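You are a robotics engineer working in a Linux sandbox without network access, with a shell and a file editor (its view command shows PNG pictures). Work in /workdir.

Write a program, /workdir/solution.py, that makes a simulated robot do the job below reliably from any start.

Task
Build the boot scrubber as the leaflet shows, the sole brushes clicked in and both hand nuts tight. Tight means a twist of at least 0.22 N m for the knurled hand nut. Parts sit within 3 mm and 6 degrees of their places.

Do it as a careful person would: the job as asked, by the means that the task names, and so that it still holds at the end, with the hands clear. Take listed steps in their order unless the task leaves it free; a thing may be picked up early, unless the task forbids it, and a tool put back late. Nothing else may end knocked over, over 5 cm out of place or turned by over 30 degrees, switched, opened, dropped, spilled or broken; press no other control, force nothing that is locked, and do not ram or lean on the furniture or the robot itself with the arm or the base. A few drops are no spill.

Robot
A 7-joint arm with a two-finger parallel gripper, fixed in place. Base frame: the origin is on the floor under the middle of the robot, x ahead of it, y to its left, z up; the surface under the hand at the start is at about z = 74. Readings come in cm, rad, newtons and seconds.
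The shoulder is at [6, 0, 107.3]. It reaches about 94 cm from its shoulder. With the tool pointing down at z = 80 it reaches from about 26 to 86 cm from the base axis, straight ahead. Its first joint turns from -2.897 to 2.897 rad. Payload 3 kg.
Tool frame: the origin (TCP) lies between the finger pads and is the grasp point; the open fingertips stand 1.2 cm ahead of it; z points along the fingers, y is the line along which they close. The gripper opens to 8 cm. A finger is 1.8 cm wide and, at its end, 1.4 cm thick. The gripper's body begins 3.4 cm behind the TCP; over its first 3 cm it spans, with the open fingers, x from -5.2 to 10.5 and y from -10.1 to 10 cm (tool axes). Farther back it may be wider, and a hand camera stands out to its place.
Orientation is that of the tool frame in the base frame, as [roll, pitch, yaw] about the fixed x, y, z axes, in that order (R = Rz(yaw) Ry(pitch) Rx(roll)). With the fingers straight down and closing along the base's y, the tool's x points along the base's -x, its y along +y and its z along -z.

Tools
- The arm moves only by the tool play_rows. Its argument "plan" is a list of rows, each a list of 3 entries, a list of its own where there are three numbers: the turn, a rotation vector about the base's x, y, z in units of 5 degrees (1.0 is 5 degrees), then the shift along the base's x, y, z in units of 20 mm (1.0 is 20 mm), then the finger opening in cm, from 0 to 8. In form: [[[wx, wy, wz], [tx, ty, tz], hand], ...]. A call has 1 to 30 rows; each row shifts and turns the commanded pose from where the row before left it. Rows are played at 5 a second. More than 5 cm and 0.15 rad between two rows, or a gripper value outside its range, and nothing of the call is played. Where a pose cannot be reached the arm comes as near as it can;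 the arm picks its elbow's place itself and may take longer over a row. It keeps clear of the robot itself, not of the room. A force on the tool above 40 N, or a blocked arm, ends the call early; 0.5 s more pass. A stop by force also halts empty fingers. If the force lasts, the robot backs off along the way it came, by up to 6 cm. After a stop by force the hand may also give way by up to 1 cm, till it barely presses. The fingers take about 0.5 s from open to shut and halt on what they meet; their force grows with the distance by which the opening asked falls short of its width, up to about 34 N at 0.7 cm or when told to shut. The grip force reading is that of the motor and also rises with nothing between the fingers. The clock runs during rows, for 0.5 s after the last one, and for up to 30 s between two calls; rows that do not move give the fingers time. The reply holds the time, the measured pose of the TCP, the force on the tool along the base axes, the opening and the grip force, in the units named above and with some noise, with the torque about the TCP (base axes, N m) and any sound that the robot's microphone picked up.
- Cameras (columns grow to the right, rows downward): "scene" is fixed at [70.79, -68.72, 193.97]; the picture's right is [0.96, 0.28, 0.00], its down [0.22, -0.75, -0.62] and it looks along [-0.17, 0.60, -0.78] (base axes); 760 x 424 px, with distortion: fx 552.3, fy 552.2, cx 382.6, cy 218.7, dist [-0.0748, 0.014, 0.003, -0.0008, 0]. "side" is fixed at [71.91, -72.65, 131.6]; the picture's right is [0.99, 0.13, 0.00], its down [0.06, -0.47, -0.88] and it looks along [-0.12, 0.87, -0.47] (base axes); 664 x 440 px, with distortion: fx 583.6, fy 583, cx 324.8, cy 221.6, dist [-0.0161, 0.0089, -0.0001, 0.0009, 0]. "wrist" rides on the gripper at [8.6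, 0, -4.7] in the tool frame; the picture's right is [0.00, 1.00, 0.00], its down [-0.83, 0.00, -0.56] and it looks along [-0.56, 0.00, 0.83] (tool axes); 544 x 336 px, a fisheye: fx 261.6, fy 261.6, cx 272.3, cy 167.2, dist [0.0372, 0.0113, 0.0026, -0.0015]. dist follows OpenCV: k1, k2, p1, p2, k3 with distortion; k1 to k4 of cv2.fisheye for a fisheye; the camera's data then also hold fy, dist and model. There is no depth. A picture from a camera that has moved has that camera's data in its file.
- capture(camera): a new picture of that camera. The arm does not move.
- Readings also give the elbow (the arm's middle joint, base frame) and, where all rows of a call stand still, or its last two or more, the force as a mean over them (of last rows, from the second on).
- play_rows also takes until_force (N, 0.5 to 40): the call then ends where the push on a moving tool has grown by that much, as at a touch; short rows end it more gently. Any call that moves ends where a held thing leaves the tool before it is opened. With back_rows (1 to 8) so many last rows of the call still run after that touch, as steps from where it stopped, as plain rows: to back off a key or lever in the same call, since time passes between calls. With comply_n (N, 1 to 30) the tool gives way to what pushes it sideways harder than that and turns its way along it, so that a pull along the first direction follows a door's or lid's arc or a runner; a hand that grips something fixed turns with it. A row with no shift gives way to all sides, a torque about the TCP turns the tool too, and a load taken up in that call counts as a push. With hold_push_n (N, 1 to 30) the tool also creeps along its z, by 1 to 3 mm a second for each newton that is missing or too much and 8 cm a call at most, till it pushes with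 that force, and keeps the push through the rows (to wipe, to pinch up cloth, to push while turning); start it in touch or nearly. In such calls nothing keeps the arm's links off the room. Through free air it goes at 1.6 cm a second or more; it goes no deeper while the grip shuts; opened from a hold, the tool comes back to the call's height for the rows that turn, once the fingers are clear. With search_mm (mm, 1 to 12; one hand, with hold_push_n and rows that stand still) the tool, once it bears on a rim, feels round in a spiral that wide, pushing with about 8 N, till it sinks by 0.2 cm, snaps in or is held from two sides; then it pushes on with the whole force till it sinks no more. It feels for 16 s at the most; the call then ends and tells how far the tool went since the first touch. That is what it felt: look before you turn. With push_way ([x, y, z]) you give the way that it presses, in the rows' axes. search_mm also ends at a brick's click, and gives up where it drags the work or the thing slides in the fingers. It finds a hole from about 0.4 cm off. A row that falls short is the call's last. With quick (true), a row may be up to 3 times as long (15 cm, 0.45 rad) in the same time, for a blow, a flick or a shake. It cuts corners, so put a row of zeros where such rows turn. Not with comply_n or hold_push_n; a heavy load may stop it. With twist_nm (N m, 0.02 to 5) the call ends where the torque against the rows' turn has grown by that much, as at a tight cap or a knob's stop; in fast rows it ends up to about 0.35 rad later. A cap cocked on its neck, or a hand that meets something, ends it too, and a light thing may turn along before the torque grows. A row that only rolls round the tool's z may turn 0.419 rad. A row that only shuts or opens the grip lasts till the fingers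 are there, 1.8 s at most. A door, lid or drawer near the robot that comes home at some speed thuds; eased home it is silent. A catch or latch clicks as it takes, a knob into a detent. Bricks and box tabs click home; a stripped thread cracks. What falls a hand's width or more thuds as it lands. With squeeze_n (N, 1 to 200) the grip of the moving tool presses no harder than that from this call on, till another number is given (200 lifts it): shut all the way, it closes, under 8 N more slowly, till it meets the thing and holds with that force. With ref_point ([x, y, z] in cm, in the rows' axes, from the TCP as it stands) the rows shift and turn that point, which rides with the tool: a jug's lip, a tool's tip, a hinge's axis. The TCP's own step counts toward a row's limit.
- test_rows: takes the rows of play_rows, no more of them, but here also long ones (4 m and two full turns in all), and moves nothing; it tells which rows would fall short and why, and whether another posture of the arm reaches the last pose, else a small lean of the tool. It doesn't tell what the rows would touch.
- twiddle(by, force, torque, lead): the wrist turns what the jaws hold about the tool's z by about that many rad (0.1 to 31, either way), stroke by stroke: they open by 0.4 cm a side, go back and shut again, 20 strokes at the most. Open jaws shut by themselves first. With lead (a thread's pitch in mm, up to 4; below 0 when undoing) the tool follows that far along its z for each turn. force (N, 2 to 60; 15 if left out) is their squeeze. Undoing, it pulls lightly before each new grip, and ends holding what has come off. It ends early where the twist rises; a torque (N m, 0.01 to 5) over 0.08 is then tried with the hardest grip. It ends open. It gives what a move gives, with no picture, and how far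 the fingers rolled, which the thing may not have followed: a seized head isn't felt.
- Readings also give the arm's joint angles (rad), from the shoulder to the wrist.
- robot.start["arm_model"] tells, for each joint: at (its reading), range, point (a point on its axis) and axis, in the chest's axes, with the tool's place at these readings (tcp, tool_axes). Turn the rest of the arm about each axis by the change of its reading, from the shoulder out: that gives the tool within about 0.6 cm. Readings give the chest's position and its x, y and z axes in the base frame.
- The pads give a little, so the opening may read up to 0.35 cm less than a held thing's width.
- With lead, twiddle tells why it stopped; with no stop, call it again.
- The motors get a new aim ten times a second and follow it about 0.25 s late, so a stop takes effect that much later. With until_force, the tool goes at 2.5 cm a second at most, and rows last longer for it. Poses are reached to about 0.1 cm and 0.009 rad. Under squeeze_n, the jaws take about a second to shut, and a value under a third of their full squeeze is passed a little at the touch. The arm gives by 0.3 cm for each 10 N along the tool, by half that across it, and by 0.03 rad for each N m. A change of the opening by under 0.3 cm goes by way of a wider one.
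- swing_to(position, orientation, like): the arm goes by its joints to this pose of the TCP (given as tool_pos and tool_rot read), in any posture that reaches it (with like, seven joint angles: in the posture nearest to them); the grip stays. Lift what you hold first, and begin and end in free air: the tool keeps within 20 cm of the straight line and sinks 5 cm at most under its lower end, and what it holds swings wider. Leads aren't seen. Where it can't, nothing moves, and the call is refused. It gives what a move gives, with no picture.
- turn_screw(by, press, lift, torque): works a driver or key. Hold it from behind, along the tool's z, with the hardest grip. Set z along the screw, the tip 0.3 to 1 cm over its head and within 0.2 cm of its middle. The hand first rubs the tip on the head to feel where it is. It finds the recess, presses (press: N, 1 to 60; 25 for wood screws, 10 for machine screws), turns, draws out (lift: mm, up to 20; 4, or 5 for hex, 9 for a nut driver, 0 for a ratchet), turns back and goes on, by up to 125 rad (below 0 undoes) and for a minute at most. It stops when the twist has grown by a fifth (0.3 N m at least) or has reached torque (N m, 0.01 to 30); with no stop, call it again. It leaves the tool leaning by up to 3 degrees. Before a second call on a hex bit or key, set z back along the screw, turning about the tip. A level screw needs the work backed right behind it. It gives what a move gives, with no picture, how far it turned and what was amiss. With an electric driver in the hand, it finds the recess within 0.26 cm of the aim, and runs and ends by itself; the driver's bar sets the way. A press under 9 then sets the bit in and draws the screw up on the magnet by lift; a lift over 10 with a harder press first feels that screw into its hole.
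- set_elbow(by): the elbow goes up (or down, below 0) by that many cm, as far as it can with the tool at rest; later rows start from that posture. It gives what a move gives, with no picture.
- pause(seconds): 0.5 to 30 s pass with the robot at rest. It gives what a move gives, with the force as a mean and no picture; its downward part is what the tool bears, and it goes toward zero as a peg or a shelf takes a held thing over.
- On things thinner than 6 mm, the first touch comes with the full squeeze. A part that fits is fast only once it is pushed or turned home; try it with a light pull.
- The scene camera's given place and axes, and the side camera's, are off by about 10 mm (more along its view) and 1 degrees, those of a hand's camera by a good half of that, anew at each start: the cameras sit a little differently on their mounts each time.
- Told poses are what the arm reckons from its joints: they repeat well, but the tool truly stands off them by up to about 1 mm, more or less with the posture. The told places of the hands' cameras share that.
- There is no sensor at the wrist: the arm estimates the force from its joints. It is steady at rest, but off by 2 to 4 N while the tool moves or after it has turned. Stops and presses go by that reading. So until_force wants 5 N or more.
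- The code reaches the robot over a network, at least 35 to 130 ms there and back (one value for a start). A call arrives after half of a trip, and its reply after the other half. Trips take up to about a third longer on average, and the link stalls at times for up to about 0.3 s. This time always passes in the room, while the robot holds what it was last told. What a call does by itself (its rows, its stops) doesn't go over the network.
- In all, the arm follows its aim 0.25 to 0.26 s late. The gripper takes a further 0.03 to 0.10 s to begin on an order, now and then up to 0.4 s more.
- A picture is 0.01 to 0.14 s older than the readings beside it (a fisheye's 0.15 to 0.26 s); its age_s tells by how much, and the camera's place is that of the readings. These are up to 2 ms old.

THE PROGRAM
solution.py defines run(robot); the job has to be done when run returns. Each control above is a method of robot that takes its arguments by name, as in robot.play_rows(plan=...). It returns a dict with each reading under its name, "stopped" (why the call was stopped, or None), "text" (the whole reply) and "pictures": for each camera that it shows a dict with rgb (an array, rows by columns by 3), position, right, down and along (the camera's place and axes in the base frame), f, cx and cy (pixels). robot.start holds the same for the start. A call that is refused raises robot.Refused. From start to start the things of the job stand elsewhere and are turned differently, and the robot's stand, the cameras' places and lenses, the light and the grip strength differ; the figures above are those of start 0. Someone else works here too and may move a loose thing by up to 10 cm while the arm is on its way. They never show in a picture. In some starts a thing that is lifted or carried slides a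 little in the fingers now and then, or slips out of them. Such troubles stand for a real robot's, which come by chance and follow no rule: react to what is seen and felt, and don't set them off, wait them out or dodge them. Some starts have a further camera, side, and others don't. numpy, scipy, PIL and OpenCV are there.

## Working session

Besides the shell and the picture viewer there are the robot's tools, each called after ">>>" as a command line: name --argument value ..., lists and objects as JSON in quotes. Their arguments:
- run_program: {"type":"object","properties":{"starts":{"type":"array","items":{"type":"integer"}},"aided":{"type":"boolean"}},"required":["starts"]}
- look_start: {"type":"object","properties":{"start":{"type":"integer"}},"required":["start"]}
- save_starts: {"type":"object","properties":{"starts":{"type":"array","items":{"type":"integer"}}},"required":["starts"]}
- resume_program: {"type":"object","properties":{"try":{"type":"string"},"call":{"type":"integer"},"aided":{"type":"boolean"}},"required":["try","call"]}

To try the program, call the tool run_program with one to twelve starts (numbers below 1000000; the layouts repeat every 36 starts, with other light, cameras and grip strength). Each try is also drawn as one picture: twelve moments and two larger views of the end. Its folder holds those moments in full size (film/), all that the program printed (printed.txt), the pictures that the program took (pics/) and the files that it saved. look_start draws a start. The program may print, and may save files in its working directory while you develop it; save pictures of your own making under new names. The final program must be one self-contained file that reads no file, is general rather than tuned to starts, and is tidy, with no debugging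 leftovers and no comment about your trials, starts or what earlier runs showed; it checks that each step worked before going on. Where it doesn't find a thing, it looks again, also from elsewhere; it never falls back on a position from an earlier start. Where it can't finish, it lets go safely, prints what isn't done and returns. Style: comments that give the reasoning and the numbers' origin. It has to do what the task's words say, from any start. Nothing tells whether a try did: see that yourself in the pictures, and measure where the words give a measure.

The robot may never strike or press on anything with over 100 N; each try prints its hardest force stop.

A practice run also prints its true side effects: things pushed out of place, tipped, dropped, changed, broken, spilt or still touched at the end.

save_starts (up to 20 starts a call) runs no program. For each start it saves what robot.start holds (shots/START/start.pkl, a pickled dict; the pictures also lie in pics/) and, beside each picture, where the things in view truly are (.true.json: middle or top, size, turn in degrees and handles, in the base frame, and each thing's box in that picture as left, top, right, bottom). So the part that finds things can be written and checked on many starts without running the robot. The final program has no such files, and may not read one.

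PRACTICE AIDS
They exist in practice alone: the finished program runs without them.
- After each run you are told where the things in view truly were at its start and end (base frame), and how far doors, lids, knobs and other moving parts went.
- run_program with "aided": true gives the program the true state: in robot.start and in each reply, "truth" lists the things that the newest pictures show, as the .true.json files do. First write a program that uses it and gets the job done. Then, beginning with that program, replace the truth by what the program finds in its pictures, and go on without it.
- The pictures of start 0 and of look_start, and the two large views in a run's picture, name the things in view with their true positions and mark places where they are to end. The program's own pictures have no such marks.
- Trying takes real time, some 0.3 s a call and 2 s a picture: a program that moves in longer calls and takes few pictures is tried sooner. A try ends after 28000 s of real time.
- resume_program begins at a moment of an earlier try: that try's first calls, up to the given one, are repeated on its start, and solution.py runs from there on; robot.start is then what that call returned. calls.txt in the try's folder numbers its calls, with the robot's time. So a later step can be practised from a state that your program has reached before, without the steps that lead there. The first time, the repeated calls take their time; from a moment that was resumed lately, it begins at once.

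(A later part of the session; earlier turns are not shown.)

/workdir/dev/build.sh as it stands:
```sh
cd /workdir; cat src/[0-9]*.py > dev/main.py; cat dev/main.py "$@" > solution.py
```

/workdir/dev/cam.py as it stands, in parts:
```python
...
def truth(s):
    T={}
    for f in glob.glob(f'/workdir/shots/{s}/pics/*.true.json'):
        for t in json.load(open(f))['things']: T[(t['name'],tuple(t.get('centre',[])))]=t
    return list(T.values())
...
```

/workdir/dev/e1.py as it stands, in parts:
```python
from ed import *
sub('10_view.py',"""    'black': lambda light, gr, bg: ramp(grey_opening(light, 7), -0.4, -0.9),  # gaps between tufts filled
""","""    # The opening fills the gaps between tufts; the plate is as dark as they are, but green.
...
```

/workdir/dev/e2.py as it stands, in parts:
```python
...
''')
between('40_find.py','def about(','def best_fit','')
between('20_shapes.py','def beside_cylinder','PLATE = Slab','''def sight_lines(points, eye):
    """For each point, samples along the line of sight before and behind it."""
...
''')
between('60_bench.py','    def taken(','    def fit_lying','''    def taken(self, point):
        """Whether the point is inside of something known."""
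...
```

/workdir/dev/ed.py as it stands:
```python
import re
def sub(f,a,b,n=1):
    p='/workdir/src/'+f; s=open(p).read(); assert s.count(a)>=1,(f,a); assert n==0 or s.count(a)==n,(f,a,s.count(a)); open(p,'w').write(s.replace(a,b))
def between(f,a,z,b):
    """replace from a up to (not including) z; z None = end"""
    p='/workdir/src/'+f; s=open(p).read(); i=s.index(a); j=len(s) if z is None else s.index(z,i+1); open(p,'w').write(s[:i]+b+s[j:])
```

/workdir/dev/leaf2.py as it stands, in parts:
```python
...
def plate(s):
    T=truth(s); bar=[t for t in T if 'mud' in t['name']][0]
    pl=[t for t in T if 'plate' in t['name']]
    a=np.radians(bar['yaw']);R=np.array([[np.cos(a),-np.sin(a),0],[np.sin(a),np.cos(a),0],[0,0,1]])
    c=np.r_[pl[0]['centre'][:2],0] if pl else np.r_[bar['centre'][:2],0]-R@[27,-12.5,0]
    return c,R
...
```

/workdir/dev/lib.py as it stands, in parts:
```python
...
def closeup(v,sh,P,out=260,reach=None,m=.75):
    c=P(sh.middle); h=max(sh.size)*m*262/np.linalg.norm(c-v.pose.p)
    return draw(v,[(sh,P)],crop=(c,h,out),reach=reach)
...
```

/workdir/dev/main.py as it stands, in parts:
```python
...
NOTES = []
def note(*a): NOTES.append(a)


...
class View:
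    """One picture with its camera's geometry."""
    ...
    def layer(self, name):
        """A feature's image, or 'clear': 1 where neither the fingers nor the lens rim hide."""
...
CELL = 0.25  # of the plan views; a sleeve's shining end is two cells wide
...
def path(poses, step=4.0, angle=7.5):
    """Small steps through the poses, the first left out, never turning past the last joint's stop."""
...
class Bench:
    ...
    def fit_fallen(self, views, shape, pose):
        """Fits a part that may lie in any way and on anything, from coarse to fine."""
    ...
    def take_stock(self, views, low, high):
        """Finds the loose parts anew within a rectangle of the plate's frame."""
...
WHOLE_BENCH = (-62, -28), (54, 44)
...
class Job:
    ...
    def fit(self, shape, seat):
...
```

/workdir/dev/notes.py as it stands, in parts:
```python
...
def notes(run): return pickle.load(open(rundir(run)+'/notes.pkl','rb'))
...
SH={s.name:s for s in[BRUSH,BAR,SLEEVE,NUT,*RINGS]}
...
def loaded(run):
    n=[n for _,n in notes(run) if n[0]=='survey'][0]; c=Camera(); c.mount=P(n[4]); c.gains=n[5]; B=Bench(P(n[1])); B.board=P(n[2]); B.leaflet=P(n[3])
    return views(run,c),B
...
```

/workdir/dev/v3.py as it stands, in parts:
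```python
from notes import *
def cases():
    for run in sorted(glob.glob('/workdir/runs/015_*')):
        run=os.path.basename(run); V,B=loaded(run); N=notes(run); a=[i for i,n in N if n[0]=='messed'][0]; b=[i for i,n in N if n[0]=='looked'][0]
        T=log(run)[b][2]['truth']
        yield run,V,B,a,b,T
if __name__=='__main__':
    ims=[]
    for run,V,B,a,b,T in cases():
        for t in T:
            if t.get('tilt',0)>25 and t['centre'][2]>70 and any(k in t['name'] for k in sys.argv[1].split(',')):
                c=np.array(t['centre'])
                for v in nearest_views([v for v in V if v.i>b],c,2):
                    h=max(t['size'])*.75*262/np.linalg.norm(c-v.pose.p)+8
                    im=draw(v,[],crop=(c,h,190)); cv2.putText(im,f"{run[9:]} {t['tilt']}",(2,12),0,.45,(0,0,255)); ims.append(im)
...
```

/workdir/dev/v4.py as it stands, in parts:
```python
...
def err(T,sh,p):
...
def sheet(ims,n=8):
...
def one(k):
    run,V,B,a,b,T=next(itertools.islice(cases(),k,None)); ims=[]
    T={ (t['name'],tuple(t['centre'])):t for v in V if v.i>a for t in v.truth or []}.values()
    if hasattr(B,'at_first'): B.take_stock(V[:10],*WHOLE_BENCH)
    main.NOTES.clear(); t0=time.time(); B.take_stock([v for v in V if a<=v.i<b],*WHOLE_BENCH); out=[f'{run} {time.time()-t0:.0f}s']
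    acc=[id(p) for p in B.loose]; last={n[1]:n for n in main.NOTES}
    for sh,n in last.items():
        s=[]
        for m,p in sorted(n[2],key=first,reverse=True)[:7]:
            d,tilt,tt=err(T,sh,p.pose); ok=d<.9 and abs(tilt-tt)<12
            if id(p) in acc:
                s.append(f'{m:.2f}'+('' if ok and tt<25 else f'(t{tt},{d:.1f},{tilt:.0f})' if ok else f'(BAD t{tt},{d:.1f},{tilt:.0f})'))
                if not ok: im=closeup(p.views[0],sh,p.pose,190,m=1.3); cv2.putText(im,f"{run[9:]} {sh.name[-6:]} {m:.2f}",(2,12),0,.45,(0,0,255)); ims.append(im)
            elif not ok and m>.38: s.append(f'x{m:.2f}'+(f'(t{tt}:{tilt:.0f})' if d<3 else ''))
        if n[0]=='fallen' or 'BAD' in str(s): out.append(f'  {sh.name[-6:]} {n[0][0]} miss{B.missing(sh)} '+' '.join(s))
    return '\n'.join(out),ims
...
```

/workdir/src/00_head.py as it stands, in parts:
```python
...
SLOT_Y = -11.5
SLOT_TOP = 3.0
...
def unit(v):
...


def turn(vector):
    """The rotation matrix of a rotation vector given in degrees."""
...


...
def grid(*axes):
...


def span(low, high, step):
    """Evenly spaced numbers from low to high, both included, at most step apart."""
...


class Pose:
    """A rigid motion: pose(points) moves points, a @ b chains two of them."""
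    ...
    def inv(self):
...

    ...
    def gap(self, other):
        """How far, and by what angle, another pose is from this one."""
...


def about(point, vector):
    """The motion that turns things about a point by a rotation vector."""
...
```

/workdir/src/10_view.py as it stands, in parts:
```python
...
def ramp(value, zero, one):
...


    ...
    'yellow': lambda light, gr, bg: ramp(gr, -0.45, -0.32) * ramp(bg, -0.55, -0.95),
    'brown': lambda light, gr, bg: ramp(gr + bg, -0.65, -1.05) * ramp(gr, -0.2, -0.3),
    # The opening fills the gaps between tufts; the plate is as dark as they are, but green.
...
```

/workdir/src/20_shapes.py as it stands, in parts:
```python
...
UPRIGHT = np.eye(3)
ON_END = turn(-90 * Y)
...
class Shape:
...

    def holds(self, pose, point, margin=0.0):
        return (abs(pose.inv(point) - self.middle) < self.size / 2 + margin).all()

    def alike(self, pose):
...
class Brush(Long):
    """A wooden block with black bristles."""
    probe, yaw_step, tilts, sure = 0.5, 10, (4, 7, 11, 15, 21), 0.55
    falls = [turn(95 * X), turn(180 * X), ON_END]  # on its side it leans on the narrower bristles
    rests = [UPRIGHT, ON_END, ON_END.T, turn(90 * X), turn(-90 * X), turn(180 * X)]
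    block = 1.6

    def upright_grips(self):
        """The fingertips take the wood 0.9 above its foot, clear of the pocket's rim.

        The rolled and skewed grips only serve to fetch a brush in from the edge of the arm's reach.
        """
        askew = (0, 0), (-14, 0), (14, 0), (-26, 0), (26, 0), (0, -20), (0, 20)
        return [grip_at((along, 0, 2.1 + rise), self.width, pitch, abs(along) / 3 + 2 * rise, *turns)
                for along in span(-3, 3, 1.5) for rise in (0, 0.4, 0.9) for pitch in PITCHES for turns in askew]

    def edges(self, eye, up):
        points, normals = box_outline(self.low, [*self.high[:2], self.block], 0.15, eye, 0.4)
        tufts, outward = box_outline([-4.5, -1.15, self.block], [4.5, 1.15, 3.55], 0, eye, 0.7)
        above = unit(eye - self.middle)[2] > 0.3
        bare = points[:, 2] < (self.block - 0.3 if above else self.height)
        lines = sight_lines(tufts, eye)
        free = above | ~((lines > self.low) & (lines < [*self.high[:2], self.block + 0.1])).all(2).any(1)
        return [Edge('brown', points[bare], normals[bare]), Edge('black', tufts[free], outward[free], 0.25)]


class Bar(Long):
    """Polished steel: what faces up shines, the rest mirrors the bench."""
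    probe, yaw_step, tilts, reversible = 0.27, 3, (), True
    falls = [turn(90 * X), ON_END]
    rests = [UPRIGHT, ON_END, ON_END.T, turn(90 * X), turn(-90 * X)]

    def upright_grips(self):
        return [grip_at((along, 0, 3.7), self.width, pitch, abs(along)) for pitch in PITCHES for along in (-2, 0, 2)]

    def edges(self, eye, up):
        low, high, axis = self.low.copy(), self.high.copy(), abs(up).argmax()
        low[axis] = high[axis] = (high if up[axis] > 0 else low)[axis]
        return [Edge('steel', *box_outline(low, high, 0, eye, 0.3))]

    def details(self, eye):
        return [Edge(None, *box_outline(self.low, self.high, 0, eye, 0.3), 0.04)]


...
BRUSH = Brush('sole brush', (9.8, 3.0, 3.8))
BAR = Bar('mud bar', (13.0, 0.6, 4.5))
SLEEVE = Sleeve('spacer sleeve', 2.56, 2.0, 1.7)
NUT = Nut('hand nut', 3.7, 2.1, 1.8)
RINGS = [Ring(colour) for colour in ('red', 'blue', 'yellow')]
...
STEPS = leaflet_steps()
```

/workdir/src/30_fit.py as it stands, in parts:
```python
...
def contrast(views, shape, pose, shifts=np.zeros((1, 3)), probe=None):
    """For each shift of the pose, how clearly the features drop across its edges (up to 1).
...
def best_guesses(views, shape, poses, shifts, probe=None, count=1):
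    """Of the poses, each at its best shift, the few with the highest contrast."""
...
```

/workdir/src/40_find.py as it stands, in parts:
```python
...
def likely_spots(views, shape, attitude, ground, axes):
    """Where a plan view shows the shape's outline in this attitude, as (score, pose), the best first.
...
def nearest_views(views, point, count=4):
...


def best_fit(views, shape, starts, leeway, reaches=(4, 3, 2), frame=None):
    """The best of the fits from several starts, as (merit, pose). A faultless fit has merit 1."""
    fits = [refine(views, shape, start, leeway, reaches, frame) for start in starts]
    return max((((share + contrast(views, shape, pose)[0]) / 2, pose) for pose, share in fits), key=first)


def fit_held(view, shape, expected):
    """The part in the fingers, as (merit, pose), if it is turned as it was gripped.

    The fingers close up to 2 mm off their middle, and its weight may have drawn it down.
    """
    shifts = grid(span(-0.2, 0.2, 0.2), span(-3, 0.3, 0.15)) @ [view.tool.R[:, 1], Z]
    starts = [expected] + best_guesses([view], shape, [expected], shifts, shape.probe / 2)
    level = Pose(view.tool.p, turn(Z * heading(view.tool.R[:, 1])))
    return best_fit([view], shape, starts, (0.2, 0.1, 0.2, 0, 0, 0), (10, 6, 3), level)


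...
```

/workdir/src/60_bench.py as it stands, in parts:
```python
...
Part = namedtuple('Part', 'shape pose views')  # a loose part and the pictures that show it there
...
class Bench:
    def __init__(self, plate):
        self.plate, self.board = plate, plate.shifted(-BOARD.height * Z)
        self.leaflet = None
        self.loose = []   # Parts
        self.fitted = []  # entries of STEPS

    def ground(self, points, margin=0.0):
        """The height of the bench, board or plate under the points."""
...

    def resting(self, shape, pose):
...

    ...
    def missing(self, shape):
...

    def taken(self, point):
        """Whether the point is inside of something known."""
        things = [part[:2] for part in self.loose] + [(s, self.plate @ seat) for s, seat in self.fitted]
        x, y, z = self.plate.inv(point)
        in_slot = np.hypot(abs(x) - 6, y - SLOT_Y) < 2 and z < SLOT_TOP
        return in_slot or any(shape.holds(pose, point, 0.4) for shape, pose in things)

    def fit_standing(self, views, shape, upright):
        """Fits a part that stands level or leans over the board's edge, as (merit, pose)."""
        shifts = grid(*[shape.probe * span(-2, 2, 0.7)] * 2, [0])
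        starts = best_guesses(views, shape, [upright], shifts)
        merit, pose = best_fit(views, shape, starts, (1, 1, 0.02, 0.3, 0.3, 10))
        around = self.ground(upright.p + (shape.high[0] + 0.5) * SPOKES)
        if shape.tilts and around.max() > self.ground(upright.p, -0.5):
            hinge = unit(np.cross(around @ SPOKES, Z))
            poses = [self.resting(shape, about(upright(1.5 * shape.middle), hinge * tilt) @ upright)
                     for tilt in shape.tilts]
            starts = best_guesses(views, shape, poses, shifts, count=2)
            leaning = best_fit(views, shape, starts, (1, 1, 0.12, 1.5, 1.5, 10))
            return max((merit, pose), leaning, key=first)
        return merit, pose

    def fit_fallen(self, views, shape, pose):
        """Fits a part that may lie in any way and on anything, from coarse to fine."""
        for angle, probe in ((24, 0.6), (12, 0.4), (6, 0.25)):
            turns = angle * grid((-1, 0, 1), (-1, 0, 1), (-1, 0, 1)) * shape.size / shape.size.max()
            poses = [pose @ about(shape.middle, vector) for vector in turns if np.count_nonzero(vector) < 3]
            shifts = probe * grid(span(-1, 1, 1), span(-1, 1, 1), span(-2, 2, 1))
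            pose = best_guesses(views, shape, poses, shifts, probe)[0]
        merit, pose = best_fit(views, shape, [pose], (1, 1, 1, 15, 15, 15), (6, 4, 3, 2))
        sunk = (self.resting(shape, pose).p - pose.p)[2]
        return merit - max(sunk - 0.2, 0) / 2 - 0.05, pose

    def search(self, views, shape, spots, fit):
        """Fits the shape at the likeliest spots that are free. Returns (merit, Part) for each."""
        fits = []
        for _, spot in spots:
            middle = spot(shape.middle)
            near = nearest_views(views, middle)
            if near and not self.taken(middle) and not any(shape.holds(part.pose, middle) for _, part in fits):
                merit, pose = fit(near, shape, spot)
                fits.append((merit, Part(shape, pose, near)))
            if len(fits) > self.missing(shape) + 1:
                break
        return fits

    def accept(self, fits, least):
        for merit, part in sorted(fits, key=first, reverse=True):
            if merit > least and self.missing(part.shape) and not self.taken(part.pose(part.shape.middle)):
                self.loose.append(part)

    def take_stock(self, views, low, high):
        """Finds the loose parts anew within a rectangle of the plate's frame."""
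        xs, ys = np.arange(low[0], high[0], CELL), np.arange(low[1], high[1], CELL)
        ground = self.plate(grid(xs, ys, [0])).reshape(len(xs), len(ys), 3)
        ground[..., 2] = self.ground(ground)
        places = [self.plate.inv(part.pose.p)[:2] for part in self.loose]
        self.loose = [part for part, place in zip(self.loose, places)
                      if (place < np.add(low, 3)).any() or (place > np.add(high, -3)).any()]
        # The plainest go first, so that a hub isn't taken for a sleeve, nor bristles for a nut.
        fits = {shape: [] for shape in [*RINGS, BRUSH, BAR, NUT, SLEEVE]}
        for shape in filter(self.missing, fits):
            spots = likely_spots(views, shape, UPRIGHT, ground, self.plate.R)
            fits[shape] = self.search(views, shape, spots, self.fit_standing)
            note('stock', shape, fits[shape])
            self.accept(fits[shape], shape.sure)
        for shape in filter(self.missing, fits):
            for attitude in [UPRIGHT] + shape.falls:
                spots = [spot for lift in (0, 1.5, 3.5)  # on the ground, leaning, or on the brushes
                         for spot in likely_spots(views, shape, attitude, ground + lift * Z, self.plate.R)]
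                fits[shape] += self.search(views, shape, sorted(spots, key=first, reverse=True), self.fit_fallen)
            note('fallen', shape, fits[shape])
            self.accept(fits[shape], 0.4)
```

View /workdir/view/a.png

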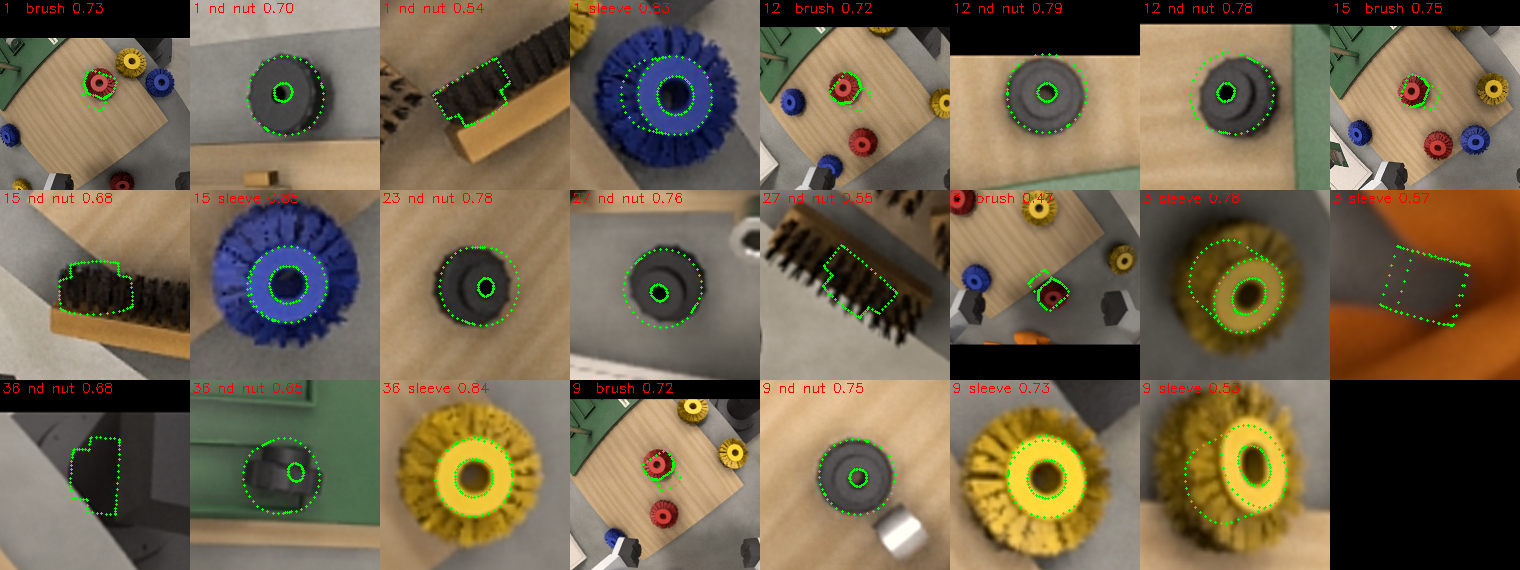

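```bash
cd /workdir/dev && cat > e3.py <<'E'
from ed import *
sub('20_shapes.py',"falls = [turn(95 * X), turn(180 * X), ON_END]","falls = [turn(95 * X), turn(180 * X)]")
sub('20_shapes.py',"falls = [turn(90 * X), ON_END]","falls = [turn(90 * X)]")
sub('20_shapes.py',"""    def holds(self, pose, point, margin=0.0):
        return (abs(pose.inv(point) - self.middle) < self.size / 2 + margin).all()
""","""    def holds(self, pose, points, margin=0.0):
        return (abs(pose.inv(points) - self.middle) < self.size / 2 + margin).all(-1)
""")
sub('60_bench.py',"""        self.fitted = []  # entries of STEPS
""","""        self.fitted = []  # entries of STEPS
        self.at_first = None  # the first survey's views and Parts
""")
between('60_bench.py','    def taken(','    def fit_standing','''    def taken(self, shape, pose):
        """Whether a part in this pose would be in or on something known. The brushes can bear one."""
        middle = pose(shape.middle)
        x, y, z = self.plate.inv(middle)
        if np.hypot(abs(x) - 6, y - SLOT_Y) < 2 and z < SLOT_TOP:
            return True
        plumb, skin = middle - np.outer(range(6), Z), pose(shape.skin)
        things = [(part.shape, part.pose, plumb) for part in self.loose]
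        things += [(other, self.plate @ seat, middle if other is BRUSH else plumb) for other, seat in self.fitted]
        return any(other.holds(place, points).any() or other.holds(place, skin, -0.3).mean() > 0.2
                   for other, place, points in things)

    def always_there(self, part):
        """Whether what looks like the part was in the first pictures too, where no part stood."""
        (views, parts), (shape, pose, _) = self.at_first, part
        middle = pose(shape.middle)
        if any(other.shape.holds(other.pose, middle, 1.5) for other in parts):
            return False
        before = contrast(nearest_views(views, middle), shape, pose, grid(*[(-0.3, 0, 0.3)] * 3)).max()
        return before > 0.6 * contrast(part.views, shape, pose)[0]

''')
sub('60_bench.py',"""        sunk = (self.resting(shape, pose).p - pose.p)[2]
""","""        if len(views) < 2 or self.always_there(Part(shape, pose, views)):
            return 0.0, pose
        sunk = (self.resting(shape, pose).p - pose.p)[2]
""")
sub('60_bench.py',"not self.taken(middle) and","not self.taken(shape, spot) and")
sub('60_bench.py',"self.taken(part.pose(part.shape.middle))","self.taken(part.shape, part.pose)")
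between('60_bench.py','        places = [self.plate.inv(part.pose.p)',None,'''        for part in list(self.loose):
            place, near = self.plate.inv(part.pose.p)[:2], nearest_views(views, part.pose(part.shape.middle))
            if near and (place > np.add(low, 3)).all() and (place < np.add(high, -3)).all():
                self.loose.remove(part)
                merit, pose = fit_level(near, part.shape, [part.pose])
                note('again', part.shape, merit, pose.gap(part.pose))
                unmoved = pose.gap(part.pose)[0] < 0.3
                self.accept([(merit, Part(part.shape, pose, near))], LEAST_MERIT if unmoved else part.shape.sure)
        # The plainest go first, so that a hub isn't taken for a sleeve, nor bristles for a nut.
        for shape in filter(self.missing, [*RINGS, BRUSH, BAR, NUT, SLEEVE]):
            spots = likely_spots(views, shape, UPRIGHT, ground, self.plate.R)
            fits = self.search(views, shape, spots, self.fit_standing)
            note('stock', shape, list(fits))
            self.accept(fits, shape.sure)
            if self.at_first and self.missing(shape):  # nothing has fallen before the first survey
                for attitude in [UPRIGHT] + shape.falls:
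                    spots = [spot for lift in (0, 1.5, 3.5)  # on the ground, leaning, or on the brushes
                             for spot in likely_spots(views, shape, attitude, ground + lift * Z, self.plate.R)]
                    fits += self.search(views, shape, sorted(spots, key=first, reverse=True), self.fit_fallen)
                note('fallen', shape, fits)
            self.accept(fits, shape.sure - 0.15)
        self.at_first = self.at_first or (views, list(self.loose))


''')
sub('40_find.py','def fit_held','''def fit_level(views, shape, starts):
    """Fits a part again that lies as at one of the starts, to within a few mm along the ground."""
    frame = Pose(starts[0](shape.middle))
    return best_fit(views, shape, starts, (0.5, 0.5, 0.04, 0.3, 0.3, 5), (9, 5, 3), frame)


def fit_held''')
sub('40_find.py','def best_fit','''LEAST_MERIT = 0.4  # of a part seen again where it was; bare ground gives up to 0.25


def best_fit''')
E
python e3.py; sh build.sh; sed -i 's/if hasattr(B,.at_first.): //' v4.py; export OMP_NUM_THREADS=1; python v4.py 2>&1 | tail -50
```

```text
multiprocessing.pool.RemoteTraceback: 
"""
Traceback (most recent call last):
  File "/workdir/dev/v4.py", line 16, in one
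    for m,p in sorted(n[2],key=first,reverse=True)[:7]:
               ~~~~~~^^^^^^^^^^^^^^^^^^^^^^^^^^^^^
TypeError: 'numpy.float64' object is not iterable
"""

The above exception was the direct cause of the following exception:

Traceback (most recent call last):
  File "/workdir/dev/v4.py", line 26, in <module>
    R=mp.Pool(2,maxtasksperchild=1).map(one,range(8),1); print('\n'.join(r[0] for r in R)); sheet(sum((r[1] for r in R),[]))
TypeError: 'numpy.float64' object is not iterable
```

```bash
cd /workdir/dev && sed -i "s/for n in main.NOTES}/for n in main.NOTES if n[0]!='again'}; out+=[f'  again BAD {p.shape.name} {err(T,p.shape,p.pose)}' for p in B.loose if err(T,p.shape,p.pose)[0]>.6 and not any(p is q for n in last.values() for _,q in n[2])]/" v4.py; export OMP_NUM_THREADS=1; python v4.py 2>&1 | tail -50
```

```text
015_start1 20s
   brush f miss1 0.58(t25,0.4,20)
  nd nut f miss1 x0.70(t0:153) x0.54 x0.50 x0.50 x0.48 x0.46 x0.45(t0:30)
  sleeve f miss1 0.85(t90,0.3,86)
015_start12 24s
   brush f miss0 0.64 0.55(t95,0.4,96) x0.40(t95:8)
  ud bar f miss0 0.79(t66,0.2,66)
  nd nut s miss0 0.79(BAD t180,0.2,0) 0.78(BAD t180,0.2,0)
  sleeve f miss0 0.65(t90,0.3,88)
015_start15 34s
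   brush f miss0 0.73(t180,0.1,175) 0.60(t87,0.3,84)
  ud bar f miss0 0.81(t74,0.2,74)
  nd nut f miss1 0.87(t90,0.1,92) x0.63 x0.62(t90:140) x0.59(t90:30) x0.59(t90:18) x0.55 x0.54
  sleeve f miss1 0.74(t90,0.2,86) x0.58 x0.42
015_start23 23s
  d ring f miss0 0.84(t90,0.3,89)
   brush f miss1 0.70
  ud bar f miss0 0.70(t90,0.3,90)
  nd nut s miss0 0.94 0.78(BAD t180,0.3,0) x0.39
015_start27 27s
   brush f miss0 0.72 0.54(t95,0.2,99)
  ud bar f miss0 0.83(t90,0.2,89)
  nd nut f miss1 0.76(BAD t180,0.1,0) x0.55 x0.50 x0.48
015_start3 27s
   brush f miss1 0.50(t95,0.2,100)
  ud bar f miss0 0.68(t80,0.1,78)
  sleeve f miss2 
015_start36 18s
  d ring f miss0 0.82(t30,0.1,31) x0.41(t30:77)
  nd nut f miss1 0.65(BAD t90,0.3,162) x0.65(t90:153) x0.65(t90:106) x0.64(t90:38) x0.63(t90:0) x0.60(t90:45) x0.49
  sleeve f miss1 0.93 x0.49(t90:59) x0.48
015_start9 25s
  e ring f miss1 
   brush f miss1 
  ud bar f miss0 0.83(t67,0.2,65)
  nd nut s miss0 0.91 0.75(BAD t180,0.2,0) x0.40 x0.39
  sleeve f miss2 
```

```bash
cd /workdir/dev && cat > v5.py <<'E'
from v4 import *
ims=[]
for run,V,B,a,b,T in cases():
    B.at_first=(V[:10],[]); B.always_there=lambda p:False
    for t in T:
        sh=[s for s in SH.values() if KEY.get(s.name,'?') in t['name']]
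        if 60<t.get('tilt',0)<150 and t['centre'][2]>70 and sys.argv[1] in t['name']:
            sh=sh[0]; c=np.array(t['centre']); x,y,_=B.plate.inv(c); out=run[9:]
            for vs in [v for v in V if a<=v.i<b],nearest_views([v for v in V if v.i>b],c,3):
                xs,ys=np.arange(x-8,x+8,CELL),np.arange(y-8,y+8,CELL); g=B.plate(grid(xs,ys,[0])).reshape(len(xs),len(ys),3); g[...,2]=B.ground(g)
                sp=[s for s in likely_spots(vs,sh,sh.falls[0],g,B.plate.R) if np.linalg.norm(s[1](sh.middle)-c)<2.5]
                if not sp: out+=' none'; continue
                near=nearest_views(vs,c); m,p=B.fit_fallen(near,sh,sp[0][1]); d,tilt,_=err(T,sh,p)
                out+=f' | spot {sp[0][0]:.2f} e{err(T,sh,sp[0][1])[0]:.1f} n{len(near)} merit {m:.2f} con {contrast(near,sh,p)[0]:.2f} e{d:.1f} t{tilt:.0f}'
            print(out); v=near[0]; ims.append(closeup(v,sh,p,250,2,.7))
            for f in sys.argv[2:]:
                w=View(dict(v.picture,rgb=np.dstack([v.layer(f)*(200 if f in('brown','black') else 60)+(0 if f in('brown','black') else 120)]*3)),v.camera); ims.append(closeup(w,sh,p,250,None,.7))
sheet(ims,6)
E
python v5.py brush brown black
```

```text
1 | spot 0.45 e0.4 n4 merit 0.50 con 0.58 e0.3 t95 | spot 0.51 e0.6 n3 merit 0.45 con 0.49 e0.4 t87
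12 | spot 0.54 e0.5 n3 merit 0.57 con 0.64 e0.3 t97 | spot 0.53 e0.3 n3 merit 0.38 con 0.67 e0.2 t103
15 | spot 0.50 e0.5 n4 merit 0.62 con 0.70 e0.3 t85 | spot 0.54 e0.5 n3 merit 0.42 con 0.70 e0.3 t91
27 | spot 0.53 e0.4 n4 merit 0.53 con 0.76 e0.2 t99 | spot 0.50 e0.3 n3 merit 0.30 con 0.55 e0.4 t95
3 | spot 0.49 e0.1 n4 merit 0.51 con 0.69 e0.2 t100 | spot 0.62 e0.3 n3 merit 0.64 con 0.72 e0.2 t97
3 | spot 0.45 e0.4 n4 merit 0.58 con 0.62 e0.0 t94 | spot 0.56 e0.4 n3 merit 0.51 con 0.71 e0.1 t87
9 | spot 0.40 e0.3 n4 merit 0.51 con 0.53 e0.3 t91 | spot 0.59 e0.3 n3 merit 0.40 con 0.59 e0.3 t100
```

View /workdir/view/a.png

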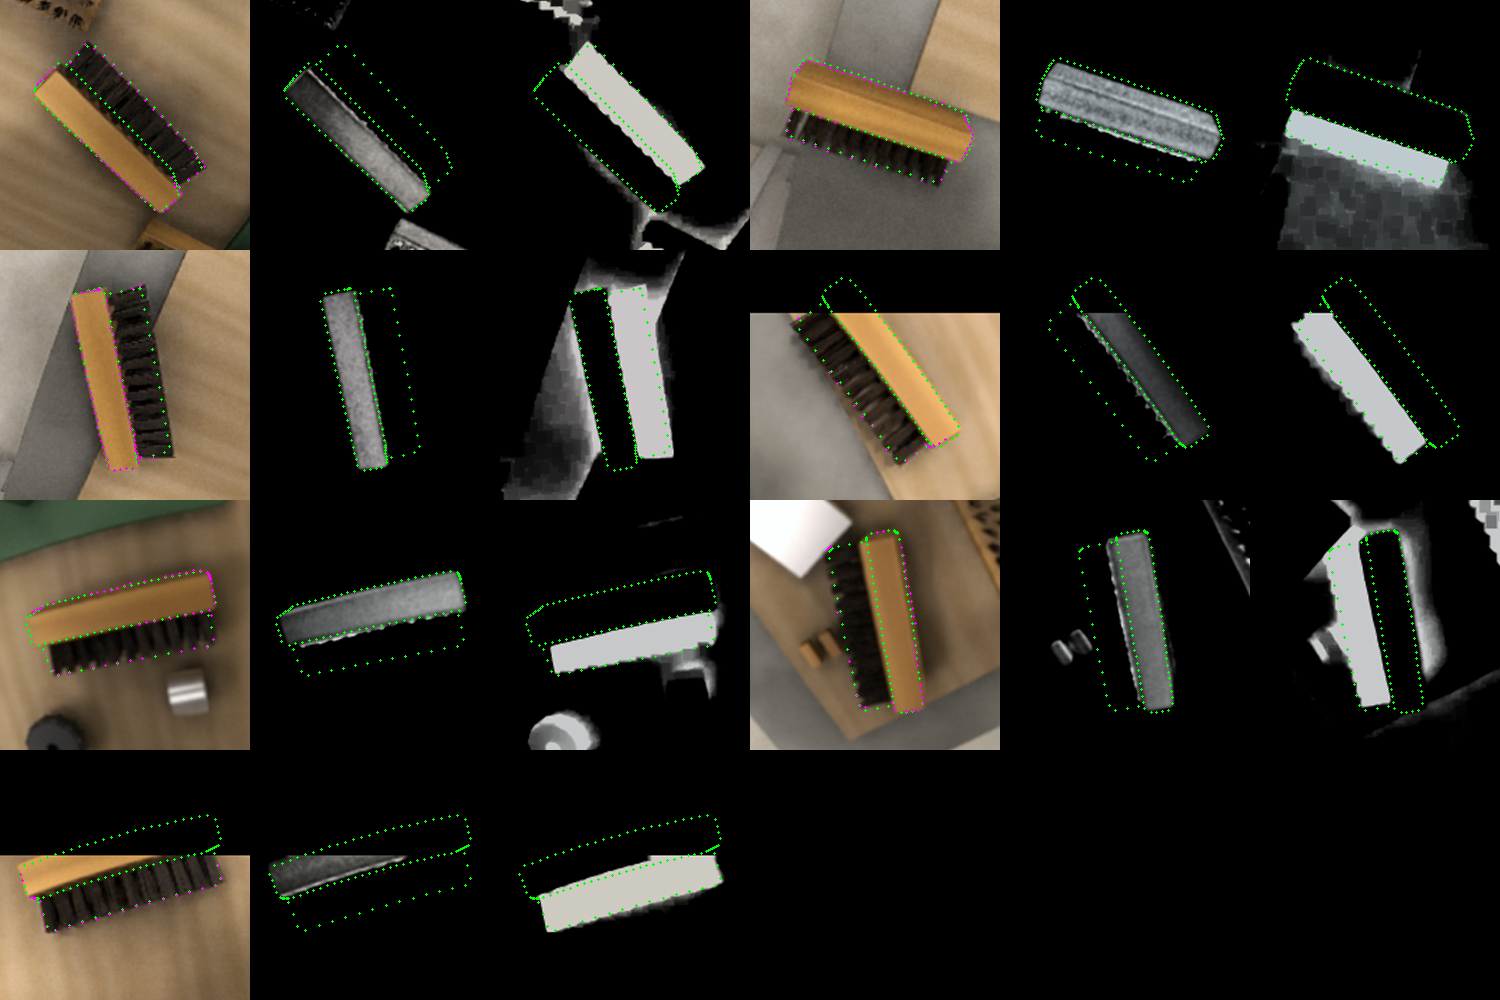

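```bash
cd /workdir/dev && cat > e4.py <<'E'
from ed import *
sub('10_view.py',"ramp(gr + bg, -0.65, -1.05) * ramp(gr, -0.2, -0.3)","ramp(gr + bg, -0.62, -0.92) * ramp(gr, -0.18, -0.28)")
sub('20_shapes.py',"above = unit(eye - self.middle)[2] > 0.3","above = eye[2] > self.block")
sub('60_bench.py',"""        if len(views) < 2 or self.always_there(Part(shape, pose, views)):
            return 0.0, pose
        sunk = (self.resting(shape, pose).p - pose.p)[2]
        return merit - max(sunk - 0.2, 0) / 2 - 0.05, pose
""","""        if len(views) < 2 or self.always_there(Part(shape, pose, views)):
            return 0.0, pose
        skin = pose(shape.skin)
        sunk = (self.ground(skin, -0.4) - skin[:, 2]).max()
        return merit - max(sunk - 0.4, 0) / 2 - 0.05, pose  # a freer fit has to be clearly better
""")
sub('60_bench.py',"""            if near and not self.taken(shape, spot) and not any(shape.holds(part.pose, middle) for _, part in fits):
                merit, pose = fit(near, shape, spot)
                fits.append((merit, Part(shape, pose, near)))
            if len(fits) > self.missing(shape) + 1:
""","""            if (not near or self.taken(shape, spot) or any(shape.holds(part.pose, middle) for _, part in fits)
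                    or self.at_first and self.always_there(Part(shape, spot, near))):
                continue
            merit, pose = fit(near, shape, spot)
            fits.append((merit, Part(shape, pose, near)))
            if len(fits) > self.missing(shape) + 2:
""")
E
python e4.py; sh build.sh; export OMP_NUM_THREADS=1; python v5.py brush; python v4.py 2>&1 | grep -v "bar\|nut"; python v5.py sleeve steel
```

```text
1 | spot 0.63 e0.4 n4 merit 0.79 con 0.82 e0.3 t92 | spot 0.70 e0.6 n3 merit 0.70 con 0.76 e0.3 t91
12 | spot 0.63 e0.5 n3 merit 0.71 con 0.79 e0.3 t97 | spot 0.68 e0.3 n3 merit 0.59 con 0.84 e0.2 t103
15 | spot 0.66 e0.5 n4 merit 0.78 con 0.84 e0.2 t88 | spot 0.70 e0.5 n3 merit 0.78 con 0.89 e0.2 t83
27 | spot 0.66 e0.4 n4 merit 0.73 con 0.89 e0.2 t99 | spot 0.67 e0.4 n3 merit 0.59 con 0.73 e0.4 t94
3 | spot 0.60 e0.4 n4 merit 0.83 con 0.90 e0.2 t100 | spot 0.77 e0.6 n3 merit 0.78 con 0.89 e0.2 t99
3 | spot 0.62 e0.4 n4 merit 0.78 con 0.81 e0.1 t94 | spot 0.73 e0.4 n3 merit 0.67 con 0.84 e0.2 t91
9 | spot 0.52 e0.4 n4 merit 0.72 con 0.79 e0.2 t99 | spot 0.74 e0.3 n3 merit 0.73 con 0.82 e0.2 t99
015_start1 27s
   brush f miss0 0.78(t95,0.3,95) 0.66(t25,0.3,21)
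  sleeve f miss1 0.85(t90,0.3,86) x0.56(t90:49)
015_start12 29s
   brush f miss0 0.76(t95,0.4,98) 0.69 x0.45(t95:15) x0.43(t95:7)
  sleeve f miss0 0.68(t90,0.3,88)
015_start15 40s
   brush f miss0 0.85(t180,0.1,175) 0.83(t87,0.2,87) x0.80(t180:122) x0.53(t180:108) x0.45(t87:144)
  sleeve f miss1 0.76(t90,0.2,86) x0.41
015_start23 27s
  d ring f miss0 0.84(t90,0.3,89)
   brush f miss1 0.79 x0.63(t0:62)
015_start27 32s
   brush f miss0 0.76 0.73(t95,0.2,99) x0.58(t0:68) x0.41(t95:0)
015_start3 28s
   brush f miss0 0.83(t95,0.2,100) 0.78(t95,0.1,94) x0.40(t95:159)
  sleeve f miss2 x0.44(t90:75) x0.38
015_start36 16s
  d ring f miss0 0.82(t30,0.1,31) x0.41(t30:77)
  sleeve f miss1 0.93 x0.49(t90:59) x0.48 x0.45
015_start9 24s
  e ring f miss1 
   brush f miss0 0.72(t95,0.2,99) x0.42(t95:20)
  sleeve f miss1 0.57(BAD t90,0.2,75)
1 | spot 1.00 e0.3 n4 merit 0.85 con 1.00 e0.3 t86 | spot 1.00 e0.4 n3 merit 0.87 con 1.00 e0.2 t90
1 | spot 0.64 e0.8 n4 merit 0.01 con 0.34 e1.1 t69 | spot 0.60 e0.6 n3 merit 0.08 con -0.03 e1.0 t41
12 | spot 0.89 e0.3 n4 merit 0.69 con 0.80 e0.4 t88 | spot 0.93 e0.4 n3 merit 0.71 con 0.86 e0.2 t89
15 | spot 0.91 e0.2 n4 merit 0.61 con 0.76 e0.2 t76 | spot 0.94 e0.0 n3 merit 0.74 con 0.85 e0.1 t89
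3 | spot 0.74 e0.0 n4 merit -0.01 con 0.66 e1.2 t71 | spot 0.97 e0.0 n3 merit 0.77 con 0.94 e0.3 t77
36 | spot 0.89 e0.3 n3 merit 0.11 con 0.03 e1.5 t35 | spot 0.94 e0.0 n3 merit 0.57 con 0.72 e0.3 t79
9 | spot 0.49 e2.5 n3 merit 0.41 con 0.46 e3.0 t76 | spot 0.57 e0.4 n3 merit -0.44 con 0.44 e1.9 t48
9 | spot 0.91 e0.3 n4 merit 0.50 con 0.59 e0.6 t82 | spot 1.00 e0.3 n3 merit 0.72 con 0.94 e0.4 t74
```

```bash
cd /workdir/dev && cat > e5.py <<'E'
from ed import *
between('60_bench.py','    def fit_fallen','    def search','''    def fit_fallen(self, views, shape, spot):
        """Fits a part that lies level in some attitude, or leans in any way, as (merit, pose)."""
        pose = spot
        for angle, step in ((24, 0.6), (12, 0.4), (6, 0.25)):
            turns = angle * grid((-1, 0, 1), (-1, 0, 1), (-1, 0, 1)) * shape.size / shape.size.max()
            poses = [pose @ about(shape.middle, vector) for vector in turns if np.count_nonzero(vector) < 3]
            shifts = step * grid(span(-1, 1, 1), span(-1, 1, 1), span(-2, 2, 1))
            pose = best_guesses(views, shape, poses, shifts, min(step, shape.probe))[0]
        merit, pose = best_fit(views, shape, [pose, spot], (1, 1, 1, 15, 15, 15), (6, 4, 3, 2))
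        skin = pose(shape.skin)
        sunk = max((self.ground(skin, -0.4) - skin[:, 2]).max() - 0.4, 0)
        # The freer fit has to be clearly better, and may not be in the ground.
        merit, pose = max((merit - 0.08 - sunk / 2, pose), fit_level(views, shape, [spot]), key=first)
        return merit * (len(views) > 1 and not self.always_there(Part(shape, pose, views))), pose

''')
sub('60_bench.py',"(0, 1.5, 3.5)","(0, 1.8, 3.8)")
sub('60_bench.py',"""                    spots = [spot for lift in (0, 1.8, 3.8)  # on the ground, leaning, or on the brushes
                             for spot in likely_spots(""","""                    spots = [(score - lift / 40, spot) for lift in (0, 1.8, 3.8)  # on the ground, leaning, or on the brushes
                             for score, spot in likely_spots(""")
sub('20_shapes.py',"probe, yaw_step, tilts, sure = 0.5, 10, (4, 7, 11, 15, 21), 0.55","probe, yaw_step, tilts, sure = 0.5, 10, (4, 7, 11, 15, 21), 0.62")
E
python e5.py; sh build.sh; export OMP_NUM_THREADS=1; python v4.py 2>&1 | cut -c1-130; python v5.py sleeve steel; cat t4.py
```

```text
015_start1 25s
   brush f miss0 0.82(t95,0.4,95) 0.66(t25,0.3,21)
  nd nut f miss0 x0.66(t0:144) x0.62(t0:103) 0.59(BAD t0,63.6,41) x0.48 x0.47 x0.45
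  sleeve f miss1 0.87(t90,0.2,90) x0.41
015_start12 28s
   brush f miss0 0.74(t95,0.3,97) 0.69 x0.43(t95:7) x0.43(t95:14)
  ud bar f miss0 0.76(t66,0.2,66) x0.43(t66:66) x0.38
  nd nut s miss0 0.79(BAD t180,0.2,0) 0.78(BAD t180,0.2,0) x0.41
  sleeve f miss0 0.72(t90,0.2,90) x0.43(t0:83)
015_start15 38s
   brush f miss0 0.90(t180,0.2,180) 0.80(t87,0.2,88) x0.49(t180:107) x0.42(t87:144)
  ud bar f miss0 0.78(t74,0.2,74) x0.54(t74:74) x0.45 x0.39
  nd nut f miss1 0.92(t90,0.1,90) x0.60(t90:140) x0.59(t90:49) x0.59(t90:18) x0.57(t90:41) x0.56 x0.50
  sleeve f miss1 0.78(t90,0.1,90) x0.47
015_start23 25s
  d ring f miss0 0.86(t90,0.3,90)
   brush f miss1 0.79 x0.53(t0:65)
  ud bar f miss0 0.72(t90,0.3,90)
  nd nut s miss0 0.94 0.78(BAD t180,0.3,0) x0.65 x0.45 x0.39
015_start27 36s
   brush f miss0 0.76 0.75(t95,0.1,95) x0.57(t0:69) x0.41(t95:0)
  ud bar f miss0 0.89(t90,0.2,90)
  nd nut f miss1 0.76(BAD t180,0.1,0) x0.52 x0.49
015_start3 33s
   brush f miss0 0.82(t95,0.1,95) 0.81(t95,0.2,96) x0.42(t95:95) x0.41(t95:95) x0.38
  ud bar f miss0 0.65(t80,0.1,78) x0.53(t80:68)
  sleeve f miss1 0.57(t90,0.2,86)
015_start36 24s
  d ring f miss0 0.79(t30,0.1,30) x0.38(t30:77)
  nd nut f miss1 0.81(t90,0.1,90) x0.64(t90:180) x0.63(t90:0) x0.63(t90:0) x0.62(t90:148) x0.60(t90:138) x0.54
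  sleeve f miss0 0.93 0.65(t90,0.2,90) x0.46 x0.43
015_start9 29s
  e ring f miss1 
   brush f miss0 0.72(t95,0.2,95) x0.42(t95:20)
  ud bar f miss0 0.80(t67,0.2,66)
  nd nut s miss0 0.91 0.75(BAD t180,0.2,0) x0.46 x0.40
  sleeve f miss1 0.62(t90,0.2,90)
1 | spot 1.00 e0.3 n4 merit 0.87 con 1.00 e0.2 t90 | spot 1.00 e0.4 n3 merit 0.91 con 1.00 e0.2 t90
1 | spot 0.64 e0.8 n4 merit 0.42 con 0.40 e0.6 t90 | spot 0.60 e0.6 n3 merit 0.31 con 0.28 e0.5 t90
12 | spot 0.89 e0.3 n4 merit 0.72 con 0.79 e0.2 t90 | spot 0.93 e0.4 n3 merit 0.76 con 0.87 e0.2 t90
15 | spot 0.91 e0.2 n4 merit 0.62 con 0.75 e0.4 t90 | spot 0.94 e0.0 n3 merit 0.79 con 0.85 e0.1 t90
3 | spot 0.74 e0.0 n4 merit 0.61 con 0.66 e0.1 t90 | spot 0.97 e0.0 n3 merit 0.81 con 0.92 e0.2 t90
36 | spot 0.89 e0.3 n3 merit 0.52 con 0.53 e0.3 t90 | spot 0.94 e0.0 n3 merit 0.73 con 0.78 e0.1 t90
9 | spot 0.49 e2.5 n3 merit 0.39 con 0.46 e3.0 t76 | spot 0.57 e0.4 n3 merit 0.33 con 0.33 e0.3 t90
9 | spot 0.91 e0.3 n4 merit 0.53 con 0.63 e0.3 t90 | spot 1.00 e0.3 n3 merit 0.75 con 0.95 e0.1 t90
from lib import *
import sys,re
def setup(run,n=10):
    s=int(re.search(r'start(\d+)',rundir(run)).group(1)); allv=views(run); vs=allv[:n]; c=vs[0].camera
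    v=View(cam.load(rundir(run)+'/pics/000_scene.png'),Camera()); balance(v.camera,v.rgb,1.0); plate=spot_plate(v)
    balance(c,vs[0].at('rgb',plate(grid([-30,-26,-22,22,26,30],span(-8,8,2),[0]))),BOARD_COLOUR)
    B=Bench(calibrate(vs,c,spot_plate(vs[0])))
    return s,allv,B
if __name__=='__main__':
  for run in sys.argv[1:]:
    s,vs,B=setup(run); vs=vs[:10]; T=cam.truth(s%36); t=time.time(); main.NOTES.clear()
    B.take_stock(vs,(-60,-28),(54,42)); print(s,round(time.time()-t,1))
    for _,shp,fits in main.NOTES:
        o=[]
        for m,p in fits:
            e,tr=nearest_truth(T,shp,p.pose)
            o.append(f"{m:.2f}"+(f" z{e[2]:.2f} {angle_between(p.pose.axis,Z):.0f}/{tr['tilt']}" if np.linalg.norm(e)<1.5 else f' X{B.plate.inv(p.pose.p)[:2].round().astype(int)}'))
        print('  ',shp.name[:8],' | '.join(o))
```

```bash
cd /workdir/dev && cat > v6.py <<'E'
from v4 import *
import collections
def one(run):
    V,B=loaded(run); s=int(run.split('start')[1]); a=[i for i,n in notes(run) if n[0]=='survey'][0]; V=[v for v in V if v.i<a]
    T={ (t['name'],tuple(t['centre'])):t for v in V for t in v.truth or []}.values() or cam.truth(s%36)
    main.NOTES.clear(); B.take_stock(V,*WHOLE_BENCH); R=[]
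    for _,sh,fits in main.NOTES:
        for m,p in fits:
            d,tilt,tt=err(T,sh,p.pose); acc=any(p is q for q in B.loose); R.append((sh.name.split()[-1],d<1.5,round(m,2),s,acc,round(d,1),round(abs(tilt-tt))))
    return R,[(s,sh.name) for sh in SH.values() if B.missing(sh)]
if __name__=='__main__':
    import multiprocessing as mp
    runs=[os.path.basename(r) for a in sys.argv[1:] for r in sorted(glob.glob('/workdir/runs/'+a))]
    O=mp.Pool(2,maxtasksperchild=1).map(one,runs,1); R=sum((o[0] for o in O),[]); print('missing',sum((o[1] for o in O),[]))
    for k in 'ring brush bar nut sleeve'.split():
        print(k,'true',sorted((r[2],r[3]) for r in R if r[0]==k and r[1])[:5],'false',sorted((r[2],r[3],int(r[4])) for r in R if r[0]==k and not r[1])[-3:],'off',[r[2:] for r in R if r[0]==k and r[1] and r[4] and (r[5]>.5 or r[6]>6)])
E
export OMP_NUM_THREADS=1; python v6.py '014*' '015*'; python notes.py 015_start1 stock | grep nut
```

```text
missing [(60, 'spacer sleeve')]
ring true [(0.78, 47), (0.8, 61), (0.81, 59), (0.84, 60), (0.85, 9)] false [] off []
brush true [(0.58, 36), (0.59, 12), (0.59, 36), (0.64, 3), (0.64, 47)] false [(0.4, 12, 0), (0.41, 12, 0), (0.43, 48, 0)] off [(0.64, 47, True, 0.4, 7), (0.88, 69, True, 0.2, 10)]
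bar true [(0.8, 15), (0.81, 3), (0.81, 47), (0.82, 46), (0.83, 23)] false [(0.4, 60, 0), (0.45, 48, 0), (0.5, 60, 0)] off []
nut true [(0.58, 46), (0.7, 27), (0.7, 63), (0.78, 1), (0.8, 60)] false [(0.56, 60, 0), (0.59, 36, 0), (0.61, 36, 0)] off [(0.89, 36, True, 0.4, 10), (0.87, 46, True, 0.2, 9), (0.7, 63, True, 0.3, 22), (0.7, 27, True, 0.4, 21), (0.89, 3, True, 0.2, 10), (0.92, 36, True, 0.3, 9)]
sleeve true [(0.53, 60), (0.74, 47), (0.77, 15), (0.78, 36), (0.78, 36)] false [(0.33, 59, 0), (0.37, 15, 0), (0.39, 46, 0)] off []
33 stock hand nut 0.95[78. 13.] 0.33[20. 75.] 0.24[20. 19.] 0.21[12. 31.] 0.44[44. 84.]
```

```bash
cd /workdir/dev && cat > v7.py <<'E'
from v4 import *
ims=[]
for run in ['014_start46','014_start63','015_start1','014_start36']:
    V,B=loaded(run); a=[i for i,n in notes(run) if n[0]=='survey'][0]; V=[v for v in V if v.i<a]
    T={ (t['name'],tuple(t['centre'])):t for v in V for t in v.truth or []}.values()
    main.NOTES.clear(); B.take_stock(V,*WHOLE_BENCH)
    fits=[n[2] for n in main.NOTES if n[1] is NUT][0]; m,p=min([f for f in fits if err(T,NUT,f[1].pose)[0]<1.5],key=first); print(run,round(m,2),err(T,NUT,p.pose),B.plate.inv(p.pose.p),len(p.views),[round(f[0],2) for f in fits])
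    r=[closeup(v,NUT,p.pose,190,2,1.0) for v in p.views]; ims+=r+[r[0]*0]*(4-len(r))
sheet(ims)
E
python v7.py
```

```text
014_start46 0.58 (1.4386894893427422, 0.15297603095209167, 0) [40.   -9.78  0.05] 4 [0.96, 0.87, 0.35, 0.58, 0.25]
014_start63 0.7 (0.3315125144362684, 26.41761844137109, 48) [22.64 15.69 -0.1 ] 4 [0.7, 0.99, 0.42, 0.38, 0.38]
015_start1 0.78 (0.22353885778530744, 0.07350408916321853, 0) [ 19.99 -17.31  -0.63] 4 [0.95, 0.31, 0.78, 0.24, 0.21]
014_start36 0.89 (0.4249797484551516, 9.553526624389056, 0) [40.43 -0.01 -0.49] 4 [0.95, 0.89, 0.31, 0.21, 0.59]
```

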